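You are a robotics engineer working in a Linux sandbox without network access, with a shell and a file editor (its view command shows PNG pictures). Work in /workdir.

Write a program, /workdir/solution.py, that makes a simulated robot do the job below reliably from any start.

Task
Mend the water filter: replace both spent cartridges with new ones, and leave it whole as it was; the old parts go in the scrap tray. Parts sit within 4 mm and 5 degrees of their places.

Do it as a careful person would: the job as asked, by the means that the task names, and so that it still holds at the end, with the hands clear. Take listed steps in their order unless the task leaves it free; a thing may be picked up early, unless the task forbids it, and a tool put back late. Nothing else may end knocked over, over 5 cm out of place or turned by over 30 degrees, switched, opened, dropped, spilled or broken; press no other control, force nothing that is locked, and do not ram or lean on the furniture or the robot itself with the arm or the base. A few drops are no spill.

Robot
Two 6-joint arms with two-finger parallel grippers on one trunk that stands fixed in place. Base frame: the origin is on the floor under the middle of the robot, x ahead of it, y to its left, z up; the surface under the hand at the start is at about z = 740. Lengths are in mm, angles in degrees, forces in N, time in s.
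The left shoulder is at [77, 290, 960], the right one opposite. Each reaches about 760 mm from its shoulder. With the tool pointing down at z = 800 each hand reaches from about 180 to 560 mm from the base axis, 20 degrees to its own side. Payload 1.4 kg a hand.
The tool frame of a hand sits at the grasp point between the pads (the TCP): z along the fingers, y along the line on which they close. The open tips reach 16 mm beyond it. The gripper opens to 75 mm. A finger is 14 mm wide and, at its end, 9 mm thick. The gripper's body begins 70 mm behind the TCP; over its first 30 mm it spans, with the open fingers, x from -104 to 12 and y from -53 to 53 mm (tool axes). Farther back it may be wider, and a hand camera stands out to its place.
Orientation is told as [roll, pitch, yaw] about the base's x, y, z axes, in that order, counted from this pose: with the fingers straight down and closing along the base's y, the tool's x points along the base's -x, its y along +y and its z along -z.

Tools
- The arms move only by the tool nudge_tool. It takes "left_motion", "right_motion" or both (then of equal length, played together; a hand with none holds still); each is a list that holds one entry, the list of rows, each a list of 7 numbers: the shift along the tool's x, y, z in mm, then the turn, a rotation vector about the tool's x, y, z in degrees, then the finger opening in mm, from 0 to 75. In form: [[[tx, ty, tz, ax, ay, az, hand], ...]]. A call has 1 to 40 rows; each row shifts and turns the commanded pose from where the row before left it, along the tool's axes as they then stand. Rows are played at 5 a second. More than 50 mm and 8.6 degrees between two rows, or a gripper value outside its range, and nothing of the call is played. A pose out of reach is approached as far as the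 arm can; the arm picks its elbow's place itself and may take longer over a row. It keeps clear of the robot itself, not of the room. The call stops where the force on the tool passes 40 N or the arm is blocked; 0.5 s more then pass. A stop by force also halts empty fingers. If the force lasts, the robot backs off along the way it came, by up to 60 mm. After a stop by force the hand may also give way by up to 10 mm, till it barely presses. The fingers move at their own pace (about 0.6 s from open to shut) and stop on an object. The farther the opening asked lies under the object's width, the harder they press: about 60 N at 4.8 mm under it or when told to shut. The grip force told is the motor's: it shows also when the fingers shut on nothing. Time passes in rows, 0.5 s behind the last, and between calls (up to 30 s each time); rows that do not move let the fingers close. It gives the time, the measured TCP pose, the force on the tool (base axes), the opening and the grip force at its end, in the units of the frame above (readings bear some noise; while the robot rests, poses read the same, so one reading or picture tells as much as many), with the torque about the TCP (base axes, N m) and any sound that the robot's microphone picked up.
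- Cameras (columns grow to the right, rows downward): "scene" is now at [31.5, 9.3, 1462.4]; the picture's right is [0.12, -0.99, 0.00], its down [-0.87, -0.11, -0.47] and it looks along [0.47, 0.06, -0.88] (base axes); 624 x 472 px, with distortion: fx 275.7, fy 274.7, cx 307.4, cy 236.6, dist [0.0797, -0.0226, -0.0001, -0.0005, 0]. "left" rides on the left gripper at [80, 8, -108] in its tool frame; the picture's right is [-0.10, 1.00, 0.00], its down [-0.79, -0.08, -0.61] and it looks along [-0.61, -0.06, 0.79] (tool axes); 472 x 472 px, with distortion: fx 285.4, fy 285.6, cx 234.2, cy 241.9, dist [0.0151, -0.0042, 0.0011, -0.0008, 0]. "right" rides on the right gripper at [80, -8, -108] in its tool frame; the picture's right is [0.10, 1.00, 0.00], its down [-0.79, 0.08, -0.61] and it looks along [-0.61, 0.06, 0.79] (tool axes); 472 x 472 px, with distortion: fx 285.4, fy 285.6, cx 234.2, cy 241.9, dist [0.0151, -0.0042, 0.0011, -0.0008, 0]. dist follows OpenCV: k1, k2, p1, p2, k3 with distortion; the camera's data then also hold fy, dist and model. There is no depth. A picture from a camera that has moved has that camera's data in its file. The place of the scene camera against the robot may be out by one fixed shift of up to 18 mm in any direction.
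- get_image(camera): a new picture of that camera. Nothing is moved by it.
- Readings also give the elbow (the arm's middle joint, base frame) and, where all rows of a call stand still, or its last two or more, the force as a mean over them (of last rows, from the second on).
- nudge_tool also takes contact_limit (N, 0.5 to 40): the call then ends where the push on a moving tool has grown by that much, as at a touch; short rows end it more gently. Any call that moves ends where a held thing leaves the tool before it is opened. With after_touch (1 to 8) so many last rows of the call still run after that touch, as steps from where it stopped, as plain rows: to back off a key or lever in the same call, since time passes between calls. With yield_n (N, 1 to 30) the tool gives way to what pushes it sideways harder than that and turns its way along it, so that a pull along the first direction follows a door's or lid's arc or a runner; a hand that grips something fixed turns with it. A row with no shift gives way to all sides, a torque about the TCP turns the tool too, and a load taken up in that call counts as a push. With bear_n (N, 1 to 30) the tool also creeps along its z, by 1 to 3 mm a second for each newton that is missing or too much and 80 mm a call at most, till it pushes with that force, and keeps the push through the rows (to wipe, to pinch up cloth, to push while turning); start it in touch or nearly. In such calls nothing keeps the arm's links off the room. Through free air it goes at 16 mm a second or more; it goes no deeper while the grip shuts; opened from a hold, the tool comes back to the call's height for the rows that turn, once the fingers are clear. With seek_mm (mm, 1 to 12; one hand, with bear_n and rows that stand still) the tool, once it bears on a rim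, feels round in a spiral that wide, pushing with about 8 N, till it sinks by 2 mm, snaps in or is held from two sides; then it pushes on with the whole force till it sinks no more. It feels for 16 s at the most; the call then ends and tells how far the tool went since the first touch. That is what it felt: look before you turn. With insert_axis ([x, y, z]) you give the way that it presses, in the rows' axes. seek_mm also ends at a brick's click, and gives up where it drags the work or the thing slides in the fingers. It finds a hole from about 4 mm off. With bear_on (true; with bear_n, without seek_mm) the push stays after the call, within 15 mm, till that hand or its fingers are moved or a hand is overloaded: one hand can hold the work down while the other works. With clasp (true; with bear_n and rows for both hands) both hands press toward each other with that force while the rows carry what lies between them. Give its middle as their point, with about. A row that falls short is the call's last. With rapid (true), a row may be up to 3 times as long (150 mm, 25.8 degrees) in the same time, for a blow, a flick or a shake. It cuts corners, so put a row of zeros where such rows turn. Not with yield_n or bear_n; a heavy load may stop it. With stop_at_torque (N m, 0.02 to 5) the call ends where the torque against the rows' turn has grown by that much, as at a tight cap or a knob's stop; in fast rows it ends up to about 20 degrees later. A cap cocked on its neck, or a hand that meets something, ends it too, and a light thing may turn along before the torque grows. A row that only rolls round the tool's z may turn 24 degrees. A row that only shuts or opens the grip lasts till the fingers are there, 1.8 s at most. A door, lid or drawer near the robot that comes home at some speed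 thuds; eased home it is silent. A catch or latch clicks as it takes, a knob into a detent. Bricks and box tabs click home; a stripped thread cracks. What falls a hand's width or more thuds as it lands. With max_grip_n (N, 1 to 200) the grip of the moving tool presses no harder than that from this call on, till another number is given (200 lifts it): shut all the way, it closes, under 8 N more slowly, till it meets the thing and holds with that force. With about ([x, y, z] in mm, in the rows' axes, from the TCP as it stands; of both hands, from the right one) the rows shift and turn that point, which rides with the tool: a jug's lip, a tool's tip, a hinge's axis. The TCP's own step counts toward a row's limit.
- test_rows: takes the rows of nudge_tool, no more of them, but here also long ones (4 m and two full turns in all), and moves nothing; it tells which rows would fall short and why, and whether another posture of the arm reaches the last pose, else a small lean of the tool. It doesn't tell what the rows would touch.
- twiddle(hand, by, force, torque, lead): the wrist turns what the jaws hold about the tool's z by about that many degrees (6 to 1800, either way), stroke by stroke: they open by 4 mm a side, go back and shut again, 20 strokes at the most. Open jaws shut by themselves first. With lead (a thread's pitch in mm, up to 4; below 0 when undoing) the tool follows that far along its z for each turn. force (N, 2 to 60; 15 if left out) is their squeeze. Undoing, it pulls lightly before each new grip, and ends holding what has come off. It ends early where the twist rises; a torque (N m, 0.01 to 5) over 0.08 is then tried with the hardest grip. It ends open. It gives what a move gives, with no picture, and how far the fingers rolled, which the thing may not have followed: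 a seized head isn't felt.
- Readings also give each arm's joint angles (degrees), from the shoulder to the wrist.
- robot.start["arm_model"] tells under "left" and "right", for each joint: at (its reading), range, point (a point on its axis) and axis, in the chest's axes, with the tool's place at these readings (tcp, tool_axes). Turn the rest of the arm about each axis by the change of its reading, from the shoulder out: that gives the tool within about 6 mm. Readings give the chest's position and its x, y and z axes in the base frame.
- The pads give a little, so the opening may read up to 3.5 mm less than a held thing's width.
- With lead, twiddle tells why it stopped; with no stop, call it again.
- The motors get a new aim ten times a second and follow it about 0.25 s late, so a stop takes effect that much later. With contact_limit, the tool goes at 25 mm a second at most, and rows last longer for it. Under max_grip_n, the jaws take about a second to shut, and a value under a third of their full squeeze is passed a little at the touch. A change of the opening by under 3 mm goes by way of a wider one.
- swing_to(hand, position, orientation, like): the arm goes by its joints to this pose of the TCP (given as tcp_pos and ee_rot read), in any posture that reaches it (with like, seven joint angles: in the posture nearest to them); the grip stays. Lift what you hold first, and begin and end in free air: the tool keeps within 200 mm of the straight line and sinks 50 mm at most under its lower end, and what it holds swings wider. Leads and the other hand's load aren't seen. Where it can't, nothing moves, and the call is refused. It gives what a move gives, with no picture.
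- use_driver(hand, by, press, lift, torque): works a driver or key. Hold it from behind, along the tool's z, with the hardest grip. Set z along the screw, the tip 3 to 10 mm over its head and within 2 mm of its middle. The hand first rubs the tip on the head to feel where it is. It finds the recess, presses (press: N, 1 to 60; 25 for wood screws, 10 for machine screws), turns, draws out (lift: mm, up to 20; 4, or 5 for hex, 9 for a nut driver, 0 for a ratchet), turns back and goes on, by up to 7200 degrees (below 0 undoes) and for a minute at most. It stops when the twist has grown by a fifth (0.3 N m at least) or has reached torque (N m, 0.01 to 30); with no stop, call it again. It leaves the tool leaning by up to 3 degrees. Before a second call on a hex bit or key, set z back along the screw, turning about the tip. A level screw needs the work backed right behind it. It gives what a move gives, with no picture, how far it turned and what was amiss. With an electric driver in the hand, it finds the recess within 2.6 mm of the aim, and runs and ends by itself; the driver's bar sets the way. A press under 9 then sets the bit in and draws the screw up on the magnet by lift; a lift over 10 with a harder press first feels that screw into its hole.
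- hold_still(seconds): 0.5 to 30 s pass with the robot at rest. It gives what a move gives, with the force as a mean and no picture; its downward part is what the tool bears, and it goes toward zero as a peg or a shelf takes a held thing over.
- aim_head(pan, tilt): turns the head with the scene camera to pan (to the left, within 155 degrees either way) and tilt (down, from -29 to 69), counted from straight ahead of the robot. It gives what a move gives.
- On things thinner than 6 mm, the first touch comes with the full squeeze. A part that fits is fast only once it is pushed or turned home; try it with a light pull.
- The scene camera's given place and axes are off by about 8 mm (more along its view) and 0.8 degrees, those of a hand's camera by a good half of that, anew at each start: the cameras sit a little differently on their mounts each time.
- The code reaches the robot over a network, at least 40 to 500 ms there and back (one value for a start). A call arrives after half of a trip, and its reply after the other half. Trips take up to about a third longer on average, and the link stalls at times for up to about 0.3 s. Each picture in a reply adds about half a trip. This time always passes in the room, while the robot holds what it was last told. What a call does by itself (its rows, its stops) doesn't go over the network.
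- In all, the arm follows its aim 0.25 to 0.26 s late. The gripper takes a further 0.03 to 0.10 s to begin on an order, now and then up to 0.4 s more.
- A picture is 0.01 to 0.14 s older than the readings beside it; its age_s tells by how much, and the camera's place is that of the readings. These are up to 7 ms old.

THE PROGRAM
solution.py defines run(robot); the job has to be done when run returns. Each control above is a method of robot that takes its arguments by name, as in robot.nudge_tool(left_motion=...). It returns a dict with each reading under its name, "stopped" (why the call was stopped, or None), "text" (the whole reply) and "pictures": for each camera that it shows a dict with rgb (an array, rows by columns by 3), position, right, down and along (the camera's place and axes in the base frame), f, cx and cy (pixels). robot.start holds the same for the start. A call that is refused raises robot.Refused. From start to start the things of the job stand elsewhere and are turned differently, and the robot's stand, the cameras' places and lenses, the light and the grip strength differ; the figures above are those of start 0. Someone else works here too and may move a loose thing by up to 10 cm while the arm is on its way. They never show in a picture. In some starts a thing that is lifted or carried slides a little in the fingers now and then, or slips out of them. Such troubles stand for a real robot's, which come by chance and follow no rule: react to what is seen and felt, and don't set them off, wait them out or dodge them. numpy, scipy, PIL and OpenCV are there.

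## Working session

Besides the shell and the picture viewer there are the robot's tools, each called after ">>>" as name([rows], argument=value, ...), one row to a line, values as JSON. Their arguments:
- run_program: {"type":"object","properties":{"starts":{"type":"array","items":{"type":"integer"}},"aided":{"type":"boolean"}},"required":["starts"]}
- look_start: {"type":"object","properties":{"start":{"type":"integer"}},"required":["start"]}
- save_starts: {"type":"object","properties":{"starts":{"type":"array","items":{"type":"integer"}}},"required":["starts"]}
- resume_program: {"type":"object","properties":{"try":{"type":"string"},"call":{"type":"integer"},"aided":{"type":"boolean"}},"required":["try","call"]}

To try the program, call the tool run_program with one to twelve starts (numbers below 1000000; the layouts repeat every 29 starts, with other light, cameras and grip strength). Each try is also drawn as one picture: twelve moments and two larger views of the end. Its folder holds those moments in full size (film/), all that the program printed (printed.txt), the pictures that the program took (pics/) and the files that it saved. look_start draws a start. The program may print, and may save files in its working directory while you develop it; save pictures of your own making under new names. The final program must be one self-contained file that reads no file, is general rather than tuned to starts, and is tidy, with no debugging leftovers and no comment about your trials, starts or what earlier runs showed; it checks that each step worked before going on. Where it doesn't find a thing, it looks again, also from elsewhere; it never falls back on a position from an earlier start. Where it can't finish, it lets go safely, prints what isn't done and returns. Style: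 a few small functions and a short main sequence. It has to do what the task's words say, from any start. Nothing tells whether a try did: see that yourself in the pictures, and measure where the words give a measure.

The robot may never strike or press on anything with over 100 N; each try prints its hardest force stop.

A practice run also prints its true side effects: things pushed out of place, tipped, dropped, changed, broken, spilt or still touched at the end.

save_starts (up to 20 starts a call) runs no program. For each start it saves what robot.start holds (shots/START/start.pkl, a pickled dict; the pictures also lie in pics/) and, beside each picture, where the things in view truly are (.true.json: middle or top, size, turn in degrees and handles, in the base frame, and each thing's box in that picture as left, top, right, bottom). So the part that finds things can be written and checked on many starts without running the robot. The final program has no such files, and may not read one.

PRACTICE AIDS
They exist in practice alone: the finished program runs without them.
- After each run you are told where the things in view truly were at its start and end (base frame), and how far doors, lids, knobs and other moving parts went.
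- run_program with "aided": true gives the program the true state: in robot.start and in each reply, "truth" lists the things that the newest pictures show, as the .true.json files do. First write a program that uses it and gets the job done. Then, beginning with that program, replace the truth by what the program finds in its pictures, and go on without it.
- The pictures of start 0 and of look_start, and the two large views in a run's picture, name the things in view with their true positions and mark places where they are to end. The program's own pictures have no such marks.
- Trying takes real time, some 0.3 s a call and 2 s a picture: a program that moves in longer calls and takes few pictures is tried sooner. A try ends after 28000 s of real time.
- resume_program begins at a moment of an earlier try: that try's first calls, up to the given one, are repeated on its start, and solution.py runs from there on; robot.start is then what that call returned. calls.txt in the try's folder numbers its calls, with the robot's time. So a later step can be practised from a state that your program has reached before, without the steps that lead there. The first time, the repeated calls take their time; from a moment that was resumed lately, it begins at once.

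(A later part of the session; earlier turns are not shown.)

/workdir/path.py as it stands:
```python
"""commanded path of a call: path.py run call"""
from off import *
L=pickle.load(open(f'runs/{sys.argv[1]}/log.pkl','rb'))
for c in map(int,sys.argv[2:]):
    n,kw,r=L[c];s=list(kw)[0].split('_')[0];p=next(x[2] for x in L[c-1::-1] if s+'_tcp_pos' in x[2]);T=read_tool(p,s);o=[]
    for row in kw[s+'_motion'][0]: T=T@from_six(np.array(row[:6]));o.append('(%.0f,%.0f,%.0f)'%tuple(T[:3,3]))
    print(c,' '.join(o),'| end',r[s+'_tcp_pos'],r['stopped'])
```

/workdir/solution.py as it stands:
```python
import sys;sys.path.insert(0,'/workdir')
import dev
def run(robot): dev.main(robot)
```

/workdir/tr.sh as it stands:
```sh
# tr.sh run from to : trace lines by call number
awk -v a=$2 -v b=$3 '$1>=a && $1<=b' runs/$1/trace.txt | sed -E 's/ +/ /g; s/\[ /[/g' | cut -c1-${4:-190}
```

>>> run_program(starts=[249,250,253,254,255,259,262,265,269,273,283,294], aided=true)

```text
start 249: the program ran to its end; ended at 612 s after 262 calls; force stops 0; side effects: none; picture: runs/052_start249/film.png
truly, at the start (base frame, mm): water filter middle [482.0, -112.0, 828.0], turned -63.0 degrees; filter hood middle [476.0, -90.0, 839.0], turned -63.0 degrees; fresh cartridge middle [427.0, 63.0, 794.0], turned 111.0 degrees; fresh cartridge middle [442.0, 138.0, 794.0], turned 174.0 degrees; spent cartridge middle [460.0, -57.0, 825.0], turned -63.0 degrees; spent cartridge middle [493.0, -124.0, 825.0], turned -63.0 degrees; filter scrap top [485.0, -340.0, 744.0], turned -90.0 degrees; scrap tray middle [485.0, -340.0, 755.0], turned -90.0 degrees; filter leaflet middle [714.0, -99.0, 873.0], turned -91.0 degrees; cartridge holder middle [520.0, 100.0, 751.0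], turned -90.0 degrees
truly, at the end (base frame, mm): water filter middle [481.0, -112.0, 828.0], turned -63.0 degrees; filter hood middle [474.0, -90.0, 839.0], turned -63.0 degrees; fresh cartridge middle [458.0, -57.0, 825.0], turned 108.0 degrees; fresh cartridge middle [492.0, -124.0, 825.0], turned 175.0 degrees; spent cartridge middle [543.0, -353.0, 766.0], turned 0.0 degrees; spent cartridge middle [428.0, -330.0, 766.0], turned -1.0 degrees; filter scrap top [485.0, -340.0, 744.0], turned -90.0 degrees; scrap tray middle [485.0, -340.0, 755.0], turned -90.0 degrees

calls 263 t 611.6 cpu 93

start 250: the program ran to its end; ended at 620 s after 280 calls; force stops 0; side effects: none; picture: runs/052_start250/film.png
truly, at the start (base frame, mm): water filter middle [380.0, -48.0, 828.0], turned -91.0 degrees; filter hood middle [385.0, -27.0, 839.0], turned -91.0 degrees; fresh cartridge middle [399.0, 174.0, 762.0], turned -123.0 degrees; fresh cartridge middle [280.0, -12.0, 794.0], turned 9.0 degrees; spent cartridge middle [386.0, 10.0, 825.0], turned -91.0 degrees; spent cartridge middle [385.0, -64.0, 825.0], turned -91.0 degrees; filter scrap top [335.0, -240.0, 744.0], turned -90.0 degrees; cartridge holder middle [308.0, 179.0, 751.0], turned -98.0 degrees; scrap tray middle [335.0, -240.0, 755.0], turned -90.0 degrees; filter leaflet middle [567.0, -64.0, 873.0], turned -91.0 degrees
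truly, at the end (base frame, mm): water filter middle [380.0, -48.0, 828.0], turned -91.0 degrees; filter hood middle [385.0, -26.0, 839.0], turned -92.0 degrees; fresh cartridge middle [386.0, 10.0, 825.0], turned -135.0 degrees; fresh cartridge middle [384.0, -64.0, 825.0], turned 9.0 degrees; spent cartridge middle [279.0, -225.0, 766.0], turned -177.0 degrees; spent cartridge middle [386.0, -226.0, 766.0], turned 0.0 degrees; filter scrap top [332.0, -238.0, 744.0], turned -90.0 degrees; scrap tray middle [332.0, -238.0, 755.0], turned -90.0 degrees; cartridge holder middle [308.0, 179.0, 751.0], turned -98.0 degrees; door lever middle [692.0, 511.0, 1021.0], turned to -0.0 degrees (shut 0.0, open 40.0)
truly, parts that move: door lever turns from 0 (shut) to 40 (open) degrees: -0 at the start, -0 to -0 on the way, -0 at the end

calls 281 t 620.3 cpu 118

start 253: the program ran to its end; ended at 583 s after 270 calls; force stops 0; side effects: none; picture: runs/052_start253/film.png
truly, at the start (base frame, mm): water filter middle [440.0, -13.0, 828.0], turned -58.0 degrees; filter hood middle [433.0, 8.0, 839.0], turned -58.0 degrees; fresh cartridge middle [596.0, 237.0, 762.0], turned -86.0 degrees; fresh cartridge middle [406.0, 192.0, 794.0], turned 40.0 degrees; spent cartridge middle [413.0, 40.0, 825.0], turned -58.0 degrees; spent cartridge middle [452.0, -23.0, 825.0], turned -58.0 degrees; filter scrap top [435.0, -240.0, 744.0], turned -90.0 degrees; scrap tray middle [435.0, -240.0, 755.0], turned -90.0 degrees; cartridge holder middle [495.0, 204.0, 751.0], turned -87.0 degrees; filter leaflet middle [669.0, -29.0, 873.0], turned -90.0 degrees
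truly, at the end (base frame, mm): water filter middle [440.0, -13.0, 828.0], turned -58.0 degrees; filter hood middle [434.0, 8.0, 839.0], turned -59.0 degrees; fresh cartridge middle [413.0, 39.0, 825.0], turned -118.0 degrees; fresh cartridge middle [452.0, -23.0, 825.0], turned 39.0 degrees; spent cartridge middle [488.0, -227.0, 766.0], turned -180.0 degrees; spent cartridge middle [384.0, -229.0, 766.0], turned 179.0 degrees; filter scrap top [435.0, -240.0, 744.0], turned -90.0 degrees; scrap tray middle [435.0, -240.0, 755.0], turned -90.0 degrees; cartridge holder middle [495.0, 204.0, 751.0], turned -87.0 degrees
truly, parts that move: door lever turns from 0 (shut) to 40 (open) degrees: -0 at the start, -0 to -0 on the way, -0 at the end

calls 271 t 582.9 cpu 100

start 254: the program ran to its end; ended at 514 s after 280 calls; force stops 0; side effects: none; picture: runs/052_start254/film.png
truly, at the start (base frame, mm): water filter middle [505.0, 62.0, 828.0], turned -88.0 degrees; filter hood middle [509.0, 84.0, 839.0], turned -88.0 degrees; fresh cartridge middle [605.0, 329.0, 782.0], turned 56.0 degrees; fresh cartridge middle [437.0, 240.0, 794.0], turned 48.0 degrees; spent cartridge middle [507.0, 121.0, 825.0], turned -88.0 degrees; spent cartridge middle [510.0, 47.0, 825.0], turned -88.0 degrees; filter scrap top [485.0, -140.0, 744.0], turned -90.0 degrees; scrap tray middle [485.0, -140.0, 755.0], turned -90.0 degrees; cartridge holder middle [520.0, 300.0, 751.0], turned -90.0 degrees
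truly, at the end (base frame, mm): water filter middle [505.0, 62.0, 828.0], turned -88.0 degrees; filter hood middle [509.0, 84.0, 839.0], turned -88.0 degrees; fresh cartridge middle [507.0, 120.0, 825.0], turned -18.0 degrees; fresh cartridge middle [510.0, 47.0, 825.0], turned -10.0 degrees; spent cartridge middle [504.0, -178.0, 766.0], turned -90.0 degrees; spent cartridge middle [457.0, -122.0, 766.0], turned -87.0 degrees; filter scrap top [484.0, -140.0, 744.0], turned -90.0 degrees; cartridge holder middle [520.0, 300.0, 751.0], turned -90.0 degrees
96 filter is not where it was taken to be;
calls 281 t 513.6 cpu 95

start 255: the program ran to its end; ended at 528 s after 261 calls; force stops 0; side effects: none; picture: runs/052_start255/film.png
truly, at the start (base frame, mm): water filter middle [435.0, 64.0, 828.0], turned -91.0 degrees; filter hood middle [440.0, 85.0, 839.0], turned -91.0 degrees; fresh cartridge middle [551.0, 65.0, 794.0], turned -19.0 degrees; fresh cartridge middle [603.0, 234.0, 783.0], turned -70.0 degrees; spent cartridge middle [441.0, 122.0, 825.0], turned -91.0 degrees; spent cartridge middle [440.0, 48.0, 825.0], turned -91.0 degrees; filter scrap top [485.0, -140.0, 744.0], turned -90.0 degrees; scrap tray middle [485.0, -140.0, 755.0], turned -90.0 degrees; cartridge holder middle [520.0, 300.0, 751.0], turned -90.0 degrees
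truly, at the end (base frame, mm): water filter middle [435.0, 64.0, 828.0], turned -91.0 degrees; filter hood middle [439.0, 84.0, 839.0], turned -91.0 degrees; fresh cartridge middle [439.0, 48.0, 825.0], turned -66.0 degrees; fresh cartridge middle [441.0, 121.0, 825.0], turned -142.0 degrees; spent cartridge middle [544.0, -133.0, 766.0], turned 179.0 degrees; spent cartridge middle [432.0, -126.0, 766.0], turned 179.0 degrees; filter scrap top [485.0, -139.0, 744.0], turned -90.0 degrees; cartridge holder middle [520.0, 300.0, 751.0], turned -90.0 degrees

calls 262 t 528.3 cpu 86

start 259: the program ran to its end; ended at 555 s after 265 calls; force stops 0; side effects: none; picture: runs/052_start259/film.png
truly, at the start (base frame, mm): water filter middle [343.0, 10.0, 828.0], turned -85.0 degrees; filter hood middle [346.0, 32.0, 839.0], turned -85.0 degrees; fresh cartridge middle [421.0, 323.0, 794.0], turned -72.0 degrees; fresh cartridge middle [277.0, 188.0, 794.0], turned 138.0 degrees; spent cartridge middle [342.0, 68.0, 825.0], turned -85.0 degrees; spent cartridge middle [349.0, -5.0, 825.0], turned -85.0 degrees; filter scrap top [335.0, -190.0, 744.0], turned -90.0 degrees; cartridge holder middle [370.0, 250.0, 751.0], turned -90.0 degrees; scrap tray middle [335.0, -190.0, 755.0], turned -90.0 degrees; filter leaflet middle [564.0, 66.0, 873.0], turned -90.0 degrees
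truly, at the end (base frame, mm): water filter middle [343.0, 10.0, 828.0], turned -85.0 degrees; filter hood middle [344.0, 32.0, 839.0], turned -84.0 degrees; fresh cartridge middle [349.0, -5.0, 825.0], turned -156.0 degrees; fresh cartridge middle [341.0, 68.0, 825.0], turned 113.0 degrees; spent cartridge middle [283.0, -190.0, 798.0], turned -104.0 degrees; spent cartridge middle [379.0, -175.0, 766.0], turned -180.0 degrees; filter scrap top [335.0, -188.0, 744.0], turned -89.0 degrees; cartridge holder middle [370.0, 250.0, 751.0], turned -90.0 degrees; scrap tray middle [335.0, -188.0, 755.0], turned -89.0 degrees
truly, parts that move: door lever turns from 0 (shut) to 40 (open) degrees: -0 at the start, -0 to -0 on the way, -0 at the end

calls 266 t 554.6 cpu 84

start 262: the program ran to its end; ended at 550 s after 265 calls; force stops 0; side effects: none; picture: runs/052_start262/film.png
truly, at the start (base frame, mm): water filter middle [487.0, 25.0, 828.0], turned -103.0 degrees; filter hood middle [497.0, 45.0, 839.0], turned -103.0 degrees; fresh cartridge middle [422.0, 289.0, 794.0], turned 37.0 degrees; fresh cartridge middle [565.0, 150.0, 762.0], turned 48.0 degrees; spent cartridge middle [505.0, 81.0, 825.0], turned -103.0 degrees; spent cartridge middle [489.0, 9.0, 825.0], turned -103.0 degrees; filter scrap top [485.0, -190.0, 744.0], turned -90.0 degrees; scrap tray middle [485.0, -190.0, 755.0], turned -90.0 degrees; cartridge holder middle [525.0, 250.0, 751.0], turned -114.0 degrees; filter leaflet middle [712.0, 29.0, 873.0], turned -92.0 degrees
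truly, at the end (base frame, mm): water filter middle [487.0, 25.0, 828.0], turned -103.0 degrees; filter hood middle [568.0, -517.0, 809.0], turned -119.0 degrees; fresh cartridge middle [488.0, 9.0, 825.0], turned -51.0 degrees; fresh cartridge middle [597.0, 24.0, 762.0], turned -5.0 degrees; spent cartridge middle [530.0, -193.0, 766.0], turned -179.0 degrees; spent cartridge middle [426.0, -175.0, 766.0], turned 179.0 degrees; filter scrap top [485.0, -188.0, 744.0], turned -91.0 degrees; cartridge holder middle [524.0, 251.0, 751.0], turned -114.0 degrees; scrap tray middle [485.0, -188.0, 755.0], turned -91.0 degrees
Gave up: no hand can take fresh 2. Not done: fit the second new cartridge, put the hood back, check the tray.
31 the right arm was stopped; 210 the left arm was stopped; 218 no hand can take fresh 2; 224 no hand can take fresh 2; 230 no hand can take fresh 2; 236 no hand can take fresh 2; 242 no hand can take fresh 2; 248 no hand can take fresh 2; 254 no hand can take fresh 2; 260 no hand can take fresh 2;
calls 266 t 550.4 cpu 106

start 265: the program ran to its end; ended at 504 s after 261 calls; force stops 0; side effects: none; picture: runs/052_start265/film.png
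truly, at the start (base frame, mm): water filter middle [515.0, 37.0, 828.0], turned -92.0 degrees; filter hood middle [521.0, 58.0, 839.0], turned -92.0 degrees; fresh cartridge middle [412.0, 267.0, 794.0], turned -81.0 degrees; fresh cartridge middle [399.0, 192.0, 794.0], turned -66.0 degrees; spent cartridge middle [522.0, 95.0, 825.0], turned -92.0 degrees; spent cartridge middle [520.0, 21.0, 825.0], turned -92.0 degrees; filter scrap top [485.0, -190.0, 744.0], turned -90.0 degrees; cartridge holder middle [520.0, 250.0, 751.0], turned -90.0 degrees; scrap tray middle [485.0, -190.0, 755.0], turned -90.0 degrees
truly, at the end (base frame, mm): water filter middle [515.0, 36.0, 828.0], turned -91.0 degrees; filter hood middle [521.0, 59.0, 839.0], turned -91.0 degrees; fresh cartridge middle [519.0, 95.0, 825.0], turned -82.0 degrees; fresh cartridge middle [518.0, 21.0, 826.0], turned -158.0 degrees; spent cartridge middle [541.0, -225.0, 798.0], turned -119.0 degrees; spent cartridge middle [464.0, -183.0, 766.0], turned -94.0 degrees; filter scrap top [485.0, -190.0, 744.0], turned -90.0 degrees; cartridge holder middle [520.0, 250.0, 751.0], turned -90.0 degrees; scrap tray middle [485.0, -190.0, 755.0], turned -90.0 degrees

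calls 262 t 503.7 cpu 85

start 269: the program ran to its end; ended at 551 s after 279 calls; force stops 0; side effects: none; picture: runs/052_start269/film.png
truly, at the start (base frame, mm): water filter middle [443.0, 86.0, 828.0], turned -97.0 degrees; filter hood middle [450.0, 106.0, 839.0], turned -97.0 degrees; fresh cartridge middle [431.0, 300.0, 794.0], turned -91.0 degrees; fresh cartridge middle [543.0, -17.0, 794.0], turned 180.0 degrees; spent cartridge middle [454.0, 143.0, 825.0], turned -97.0 degrees; spent cartridge middle [445.0, 70.0, 825.0], turned -97.0 degrees; cartridge holder middle [520.0, 300.0, 751.0], turned -90.0 degrees; scrap tray middle [485.0, -140.0, 755.0], turned -90.0 degrees
truly, at the end (base frame, mm): water filter middle [443.0, 86.0, 828.0], turned -97.0 degrees; filter hood middle [450.0, 106.0, 839.0], turned -98.0 degrees; fresh cartridge middle [445.0, 69.0, 825.0], turned 157.0 degrees; fresh cartridge middle [454.0, 143.0, 825.0], turned -126.0 degrees; spent cartridge middle [536.0, -148.0, 766.0], turned 180.0 degrees; spent cartridge middle [448.0, -126.0, 766.0], turned 0.0 degrees; filter scrap top [485.0, -139.0, 744.0], turned -90.0 degrees; cartridge holder middle [520.0, 300.0, 751.0], turned -90.0 degrees
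219 the right arm was stopped;
calls 280 t 551.1 cpu 91

start 273: the program ran to its end; ended at 644 s after 302 calls; force stops 0; side effects: none; picture: runs/052_start273/film.png
truly, at the start (base frame, mm): water filter middle [459.0, 19.0, 828.0], turned -90.0 degrees; filter hood middle [463.0, 41.0, 839.0], turned -90.0 degrees; fresh cartridge middle [428.0, 205.0, 794.0], turned 35.0 degrees; fresh cartridge middle [566.0, -13.0, 794.0], turned -37.0 degrees; spent cartridge middle [463.0, 78.0, 825.0], turned -90.0 degrees; spent cartridge middle [464.0, 4.0, 825.0], turned -90.0 degrees; filter scrap top [485.0, -190.0, 744.0], turned -90.0 degrees; scrap tray middle [485.0, -190.0, 755.0], turned -90.0 degrees; cartridge holder middle [520.0, 250.0, 751.0], turned -90.0 degrees
truly, at the end (base frame, mm): water filter middle [459.0, 19.0, 828.0], turned -90.0 degrees; filter hood middle [462.0, 43.0, 839.0], turned -90.0 degrees; fresh cartridge middle [463.0, 3.0, 825.0], turned -10.0 degrees; fresh cartridge middle [462.0, 78.0, 825.0], turned 9.0 degrees; spent cartridge middle [537.0, -182.0, 766.0], turned -179.0 degrees; spent cartridge middle [437.0, -178.0, 766.0], turned 0.0 degrees; filter scrap top [485.0, -190.0, 744.0], turned -90.0 degrees; cartridge holder middle [520.0, 250.0, 751.0], turned -90.0 degrees; scrap tray middle [485.0, -190.0, 755.0], turned -90.0 degrees
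32 the right arm was stopped;
calls 303 t 644.1 cpu 96

start 283: the program ran to its end; ended at 505 s after 279 calls; force stops 0; side effects: none; picture: runs/052_start283/film.png
truly, at the start (base frame, mm): water filter middle [505.0, 62.0, 828.0], turned -88.0 degrees; filter hood middle [509.0, 84.0, 839.0], turned -88.0 degrees; fresh cartridge middle [605.0, 329.0, 782.0], turned 56.0 degrees; fresh cartridge middle [437.0, 240.0, 794.0], turned 48.0 degrees; spent cartridge middle [507.0, 121.0, 825.0], turned -88.0 degrees; spent cartridge middle [510.0, 47.0, 825.0], turned -88.0 degrees; filter scrap top [485.0, -140.0, 744.0], turned -90.0 degrees; scrap tray middle [485.0, -140.0, 755.0], turned -90.0 degrees; cartridge holder middle [520.0, 300.0, 751.0], turned -90.0 degrees
truly, at the end (base frame, mm): water filter middle [503.0, 61.0, 828.0], turned -87.0 degrees; filter hood middle [506.0, 83.0, 839.0], turned -87.0 degrees; fresh cartridge middle [504.0, 119.0, 825.0], turned -11.0 degrees; fresh cartridge middle [509.0, 46.0, 825.0], turned -25.0 degrees; spent cartridge middle [463.0, -178.0, 766.0], turned -89.0 degrees; spent cartridge middle [487.0, -126.0, 766.0], turned -89.0 degrees; filter scrap top [485.0, -140.0, 744.0], turned -90.0 degrees; cartridge holder middle [520.0, 300.0, 751.0], turned -90.0 degrees

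calls 280 t 504.9 cpu 80

start 294: the program ran to its end; ended at 514 s after 258 calls; force stops 0; side effects: none; picture: runs/052_start294/film.png
truly, at the start (base frame, mm): water filter middle [515.0, 37.0, 828.0], turned -92.0 degrees; filter hood middle [521.0, 58.0, 839.0], turned -92.0 degrees; fresh cartridge middle [412.0, 267.0, 794.0], turned -81.0 degrees; fresh cartridge middle [399.0, 192.0, 794.0], turned -66.0 degrees; spent cartridge middle [522.0, 95.0, 825.0], turned -92.0 degrees; spent cartridge middle [520.0, 21.0, 825.0], turned -92.0 degrees; filter scrap top [485.0, -190.0, 744.0], turned -90.0 degrees; scrap tray middle [485.0, -190.0, 755.0], turned -90.0 degrees; cartridge holder middle [520.0, 250.0, 751.0], turned -90.0 degrees
truly, at the end (base frame, mm): water filter middle [515.0, 36.0, 828.0], turned -91.0 degrees; filter hood middle [519.0, 58.0, 839.0], turned -92.0 degrees; fresh cartridge middle [518.0, 21.0, 825.0], turned -110.0 degrees; fresh cartridge middle [520.0, 95.0, 825.0], turned -56.0 degrees; spent cartridge middle [536.0, -228.0, 798.0], turned -120.0 degrees; spent cartridge middle [457.0, -189.0, 766.0], turned -89.0 degrees; filter scrap top [484.0, -190.0, 744.0], turned -90.0 degrees; cartridge holder middle [520.0, 250.0, 751.0], turned -90.0 degrees; scrap tray middle [484.0, -190.0, 755.0], turned -90.0 degrees

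calls 259 t 514.0 cpu 85
```

```bash
cd /workdir; cp old/solution_051.py solution.py; python3 fin.py 052 | cut -c5-; sh tr.sh 052_start262 196 226 170 | grep -v -E "settle"; python3 path.py 052_start262 210; sh tr.sh 052_start254 88 100 170 | grep -E "look|TROUBLE"
```

```text
start249 1.0/1 0.0/1 hood 1.0/0/0 filter 1/0
start250 0.0/0 1.0/1 hood 1.0/-1/0 filter 0/0
start253 1.0/0 0.0/1 hood 1.0/-1/0 filter 0/0
start254 1.0/1 0.0/0 hood 0.0/0/0 filter 0/0
start255 1.0/1 1.0/1 hood 1.4/0/0 filter 0/0
start259 0.0/0 1.0/1 hood 2.0/1/0 filter 0/0
start262 1.0/1 125.2/90 hood 567.3/-16/0 filter 0/0
start265 2.2/1 2.6/1 hood 1.9/0/0 filter 1/1
start269 1.0/1 0.0/1 hood 0.0/-1/0 filter 0/0
start273 1.4/1 1.0/2 hood 2.2/0/0 filter 0/0
start283 1.0/1 0.7/0 hood 0.6/0/0 filter 2/1
start294 2.5/1 1.3/1 hood 1.9/-1/0 filter 1/1
196 431 =travel (523,183,830 t35 h-41) l miss [-0.3 2. -0.2] [-0.1 -0.3 0. ] F[1 1 0] w61.7
197 432 =move (523,183,830 t35 h-41) l miss [0.3 -0.2 0.9] [0. -0.3 0.3] F[-3 0 -2] w61.7
198 432 =look left fir let hor fr2 ERR 
199 435 =move (542,166,792 t35 h-42) l miss [1.4 -0.5 4.2] [-0.1 -0.3 0.2] F[-1 1 0] w61.7
204 441 =look left let fr2 ERR 
205 444 =move (557,153,763 t35 h-42) l miss [0.4 0. 1.1] [0. -0.3 0.1] F[-1 2 0] w61.7
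206 446 =jaws 0 F[0 0 2] w42.3
207 448 =move (558,153,789 t35 h-42) l miss [-0.9 0.6 -2.8] [0.2 0.4 -0.1] F[1 -1 -1] w42.3
208 450 =move (558,153,819 t35 h-42) l miss [-0. -0.2 -2.4] [0.3 0.3 -0.1] F[2 0 -1] w42.3
209 450 =look left fir let fr2(1,0,-2|0)[in hand [-3. 0.1 -54.6] l90] ERR leaflet(-1,-3,2|0)
209 450 hand_over fresh 2
210 459 !! stopped in row 9 (left hand): the held thing left the tool; the commanded pose is now the measured one None 
210 459 TROUBLE the left arm was stopped
210 459 recover 
213 462 =jaws 0 F[0 0 0] w0.1
214 464 =jaws 62 F[1 1 0] w61.3
216 466 install 
217 469 =travel (499,77,977 t25 h-27) l miss [-1.4 -3.3 1.1] [0.4 -0.6 0.2] F[-3 1 -2] w61.3
218 469 =look left fir let fr2(1,38,-24|130) ERR 
218 469 pick fresh 2
218 469 TROUBLE no hand can take fresh 2
218 469 recover 
222 478 install 
223 480 =travel (532,97,916 t25 h-23) l miss [-2.2 -1.1 -5.5] [0.2 0.7 0.2] F[0 0 0] w61.3
224 480 =look left fir let fr2 ERR 
224 480 pick fresh 2
224 480 TROUBLE no hand can take fresh 2
224 480 recover 
210 (565,141,842) (571,124,870) (572,111,893) (574,98,915) (572,86,937) (569,74,959) (565,62,981) (560,51,1004) (554,41,1026) (547,30,1048) (538,21,1071) (530,12,1093) (523,0,1074) (518,-13,1071) (512,-25,1068) (504,-36,1065) (494,-47,1062) (483,-56,1060) (471,-64,1058) (457,-70,1057) (442,-76,1056) (426,-80,1055) (426,-80,1055) (426,-80,1055) (434,-79,1047) | end [562.8, 70.2, 967.9] stopped in row 9 (left hand): the held thing left the tool; the commanded pose is now the measured one
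 90 176 =look right fir sp1(-10,10,-36|29) try let ERR spent2(-3,-3,-3|-5)
 91 176 =look left fir hod(0,-1,2|0) try(1,1,-0|0) let(0,2,0|0) ERR spent2(-3,-3,-3|-5)
 96 195 =look left try let ERR 
 96 195 TROUBLE filter is not where it was taken to be
```

View /workdir/runs/052_start262/film.png

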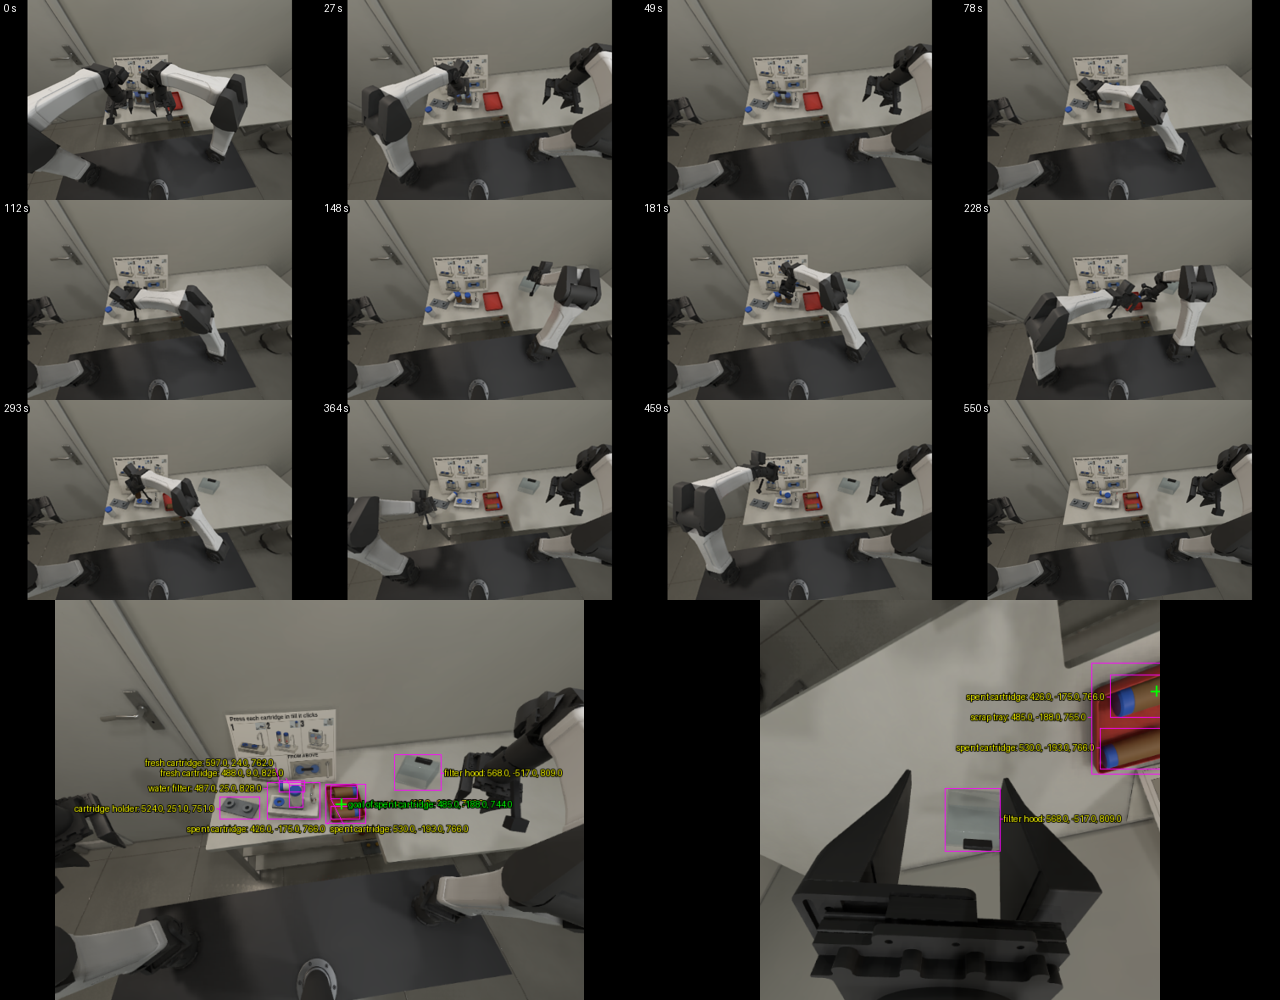

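```bash
cd /workdir && cmp solution.py old/solution_051.py && echo same && diff lib.py solution.py; wc -l src/*.py lib.py
```

```text
same
1103,1106c1103,1104
<     depths = (27, 0, 45), (21, 0.9, 70), (14, 2, 70)
<     tilts = (15, 0.7), (25, 0.3), (35, 0), (45, 0.3), (55, 1.8), (70, 2.3)
<     high = [Grip(cost + extra, tool_at((0, 0, -depth), 0, tilt) @ shift(x=2), THICKNESS, 12)
<             for depth, cost, most in depths for tilt, extra in tilts if tilt <= most]
---
>     high = [Grip(cost + abs(tilt - 35) / 30, tool_at((0, 0, -depth), 0, tilt) @ shift(x=2), THICKNESS, 12)
>             for depth, cost, most in ((27, 0, 45), (14, 0.9, 70)) for tilt in (15, 25, 35, 45, 55, 70) if tilt <= most]
   140 src/p1.py
   125 src/p2.py
   165 src/p3.py
   160 src/p4.py
   249 src/p5.py
   103 src/p6.py
   131 src/p7.py
   401 src/p8.py
   222 src/p9.py
  1696 lib.py
  3392 total
```

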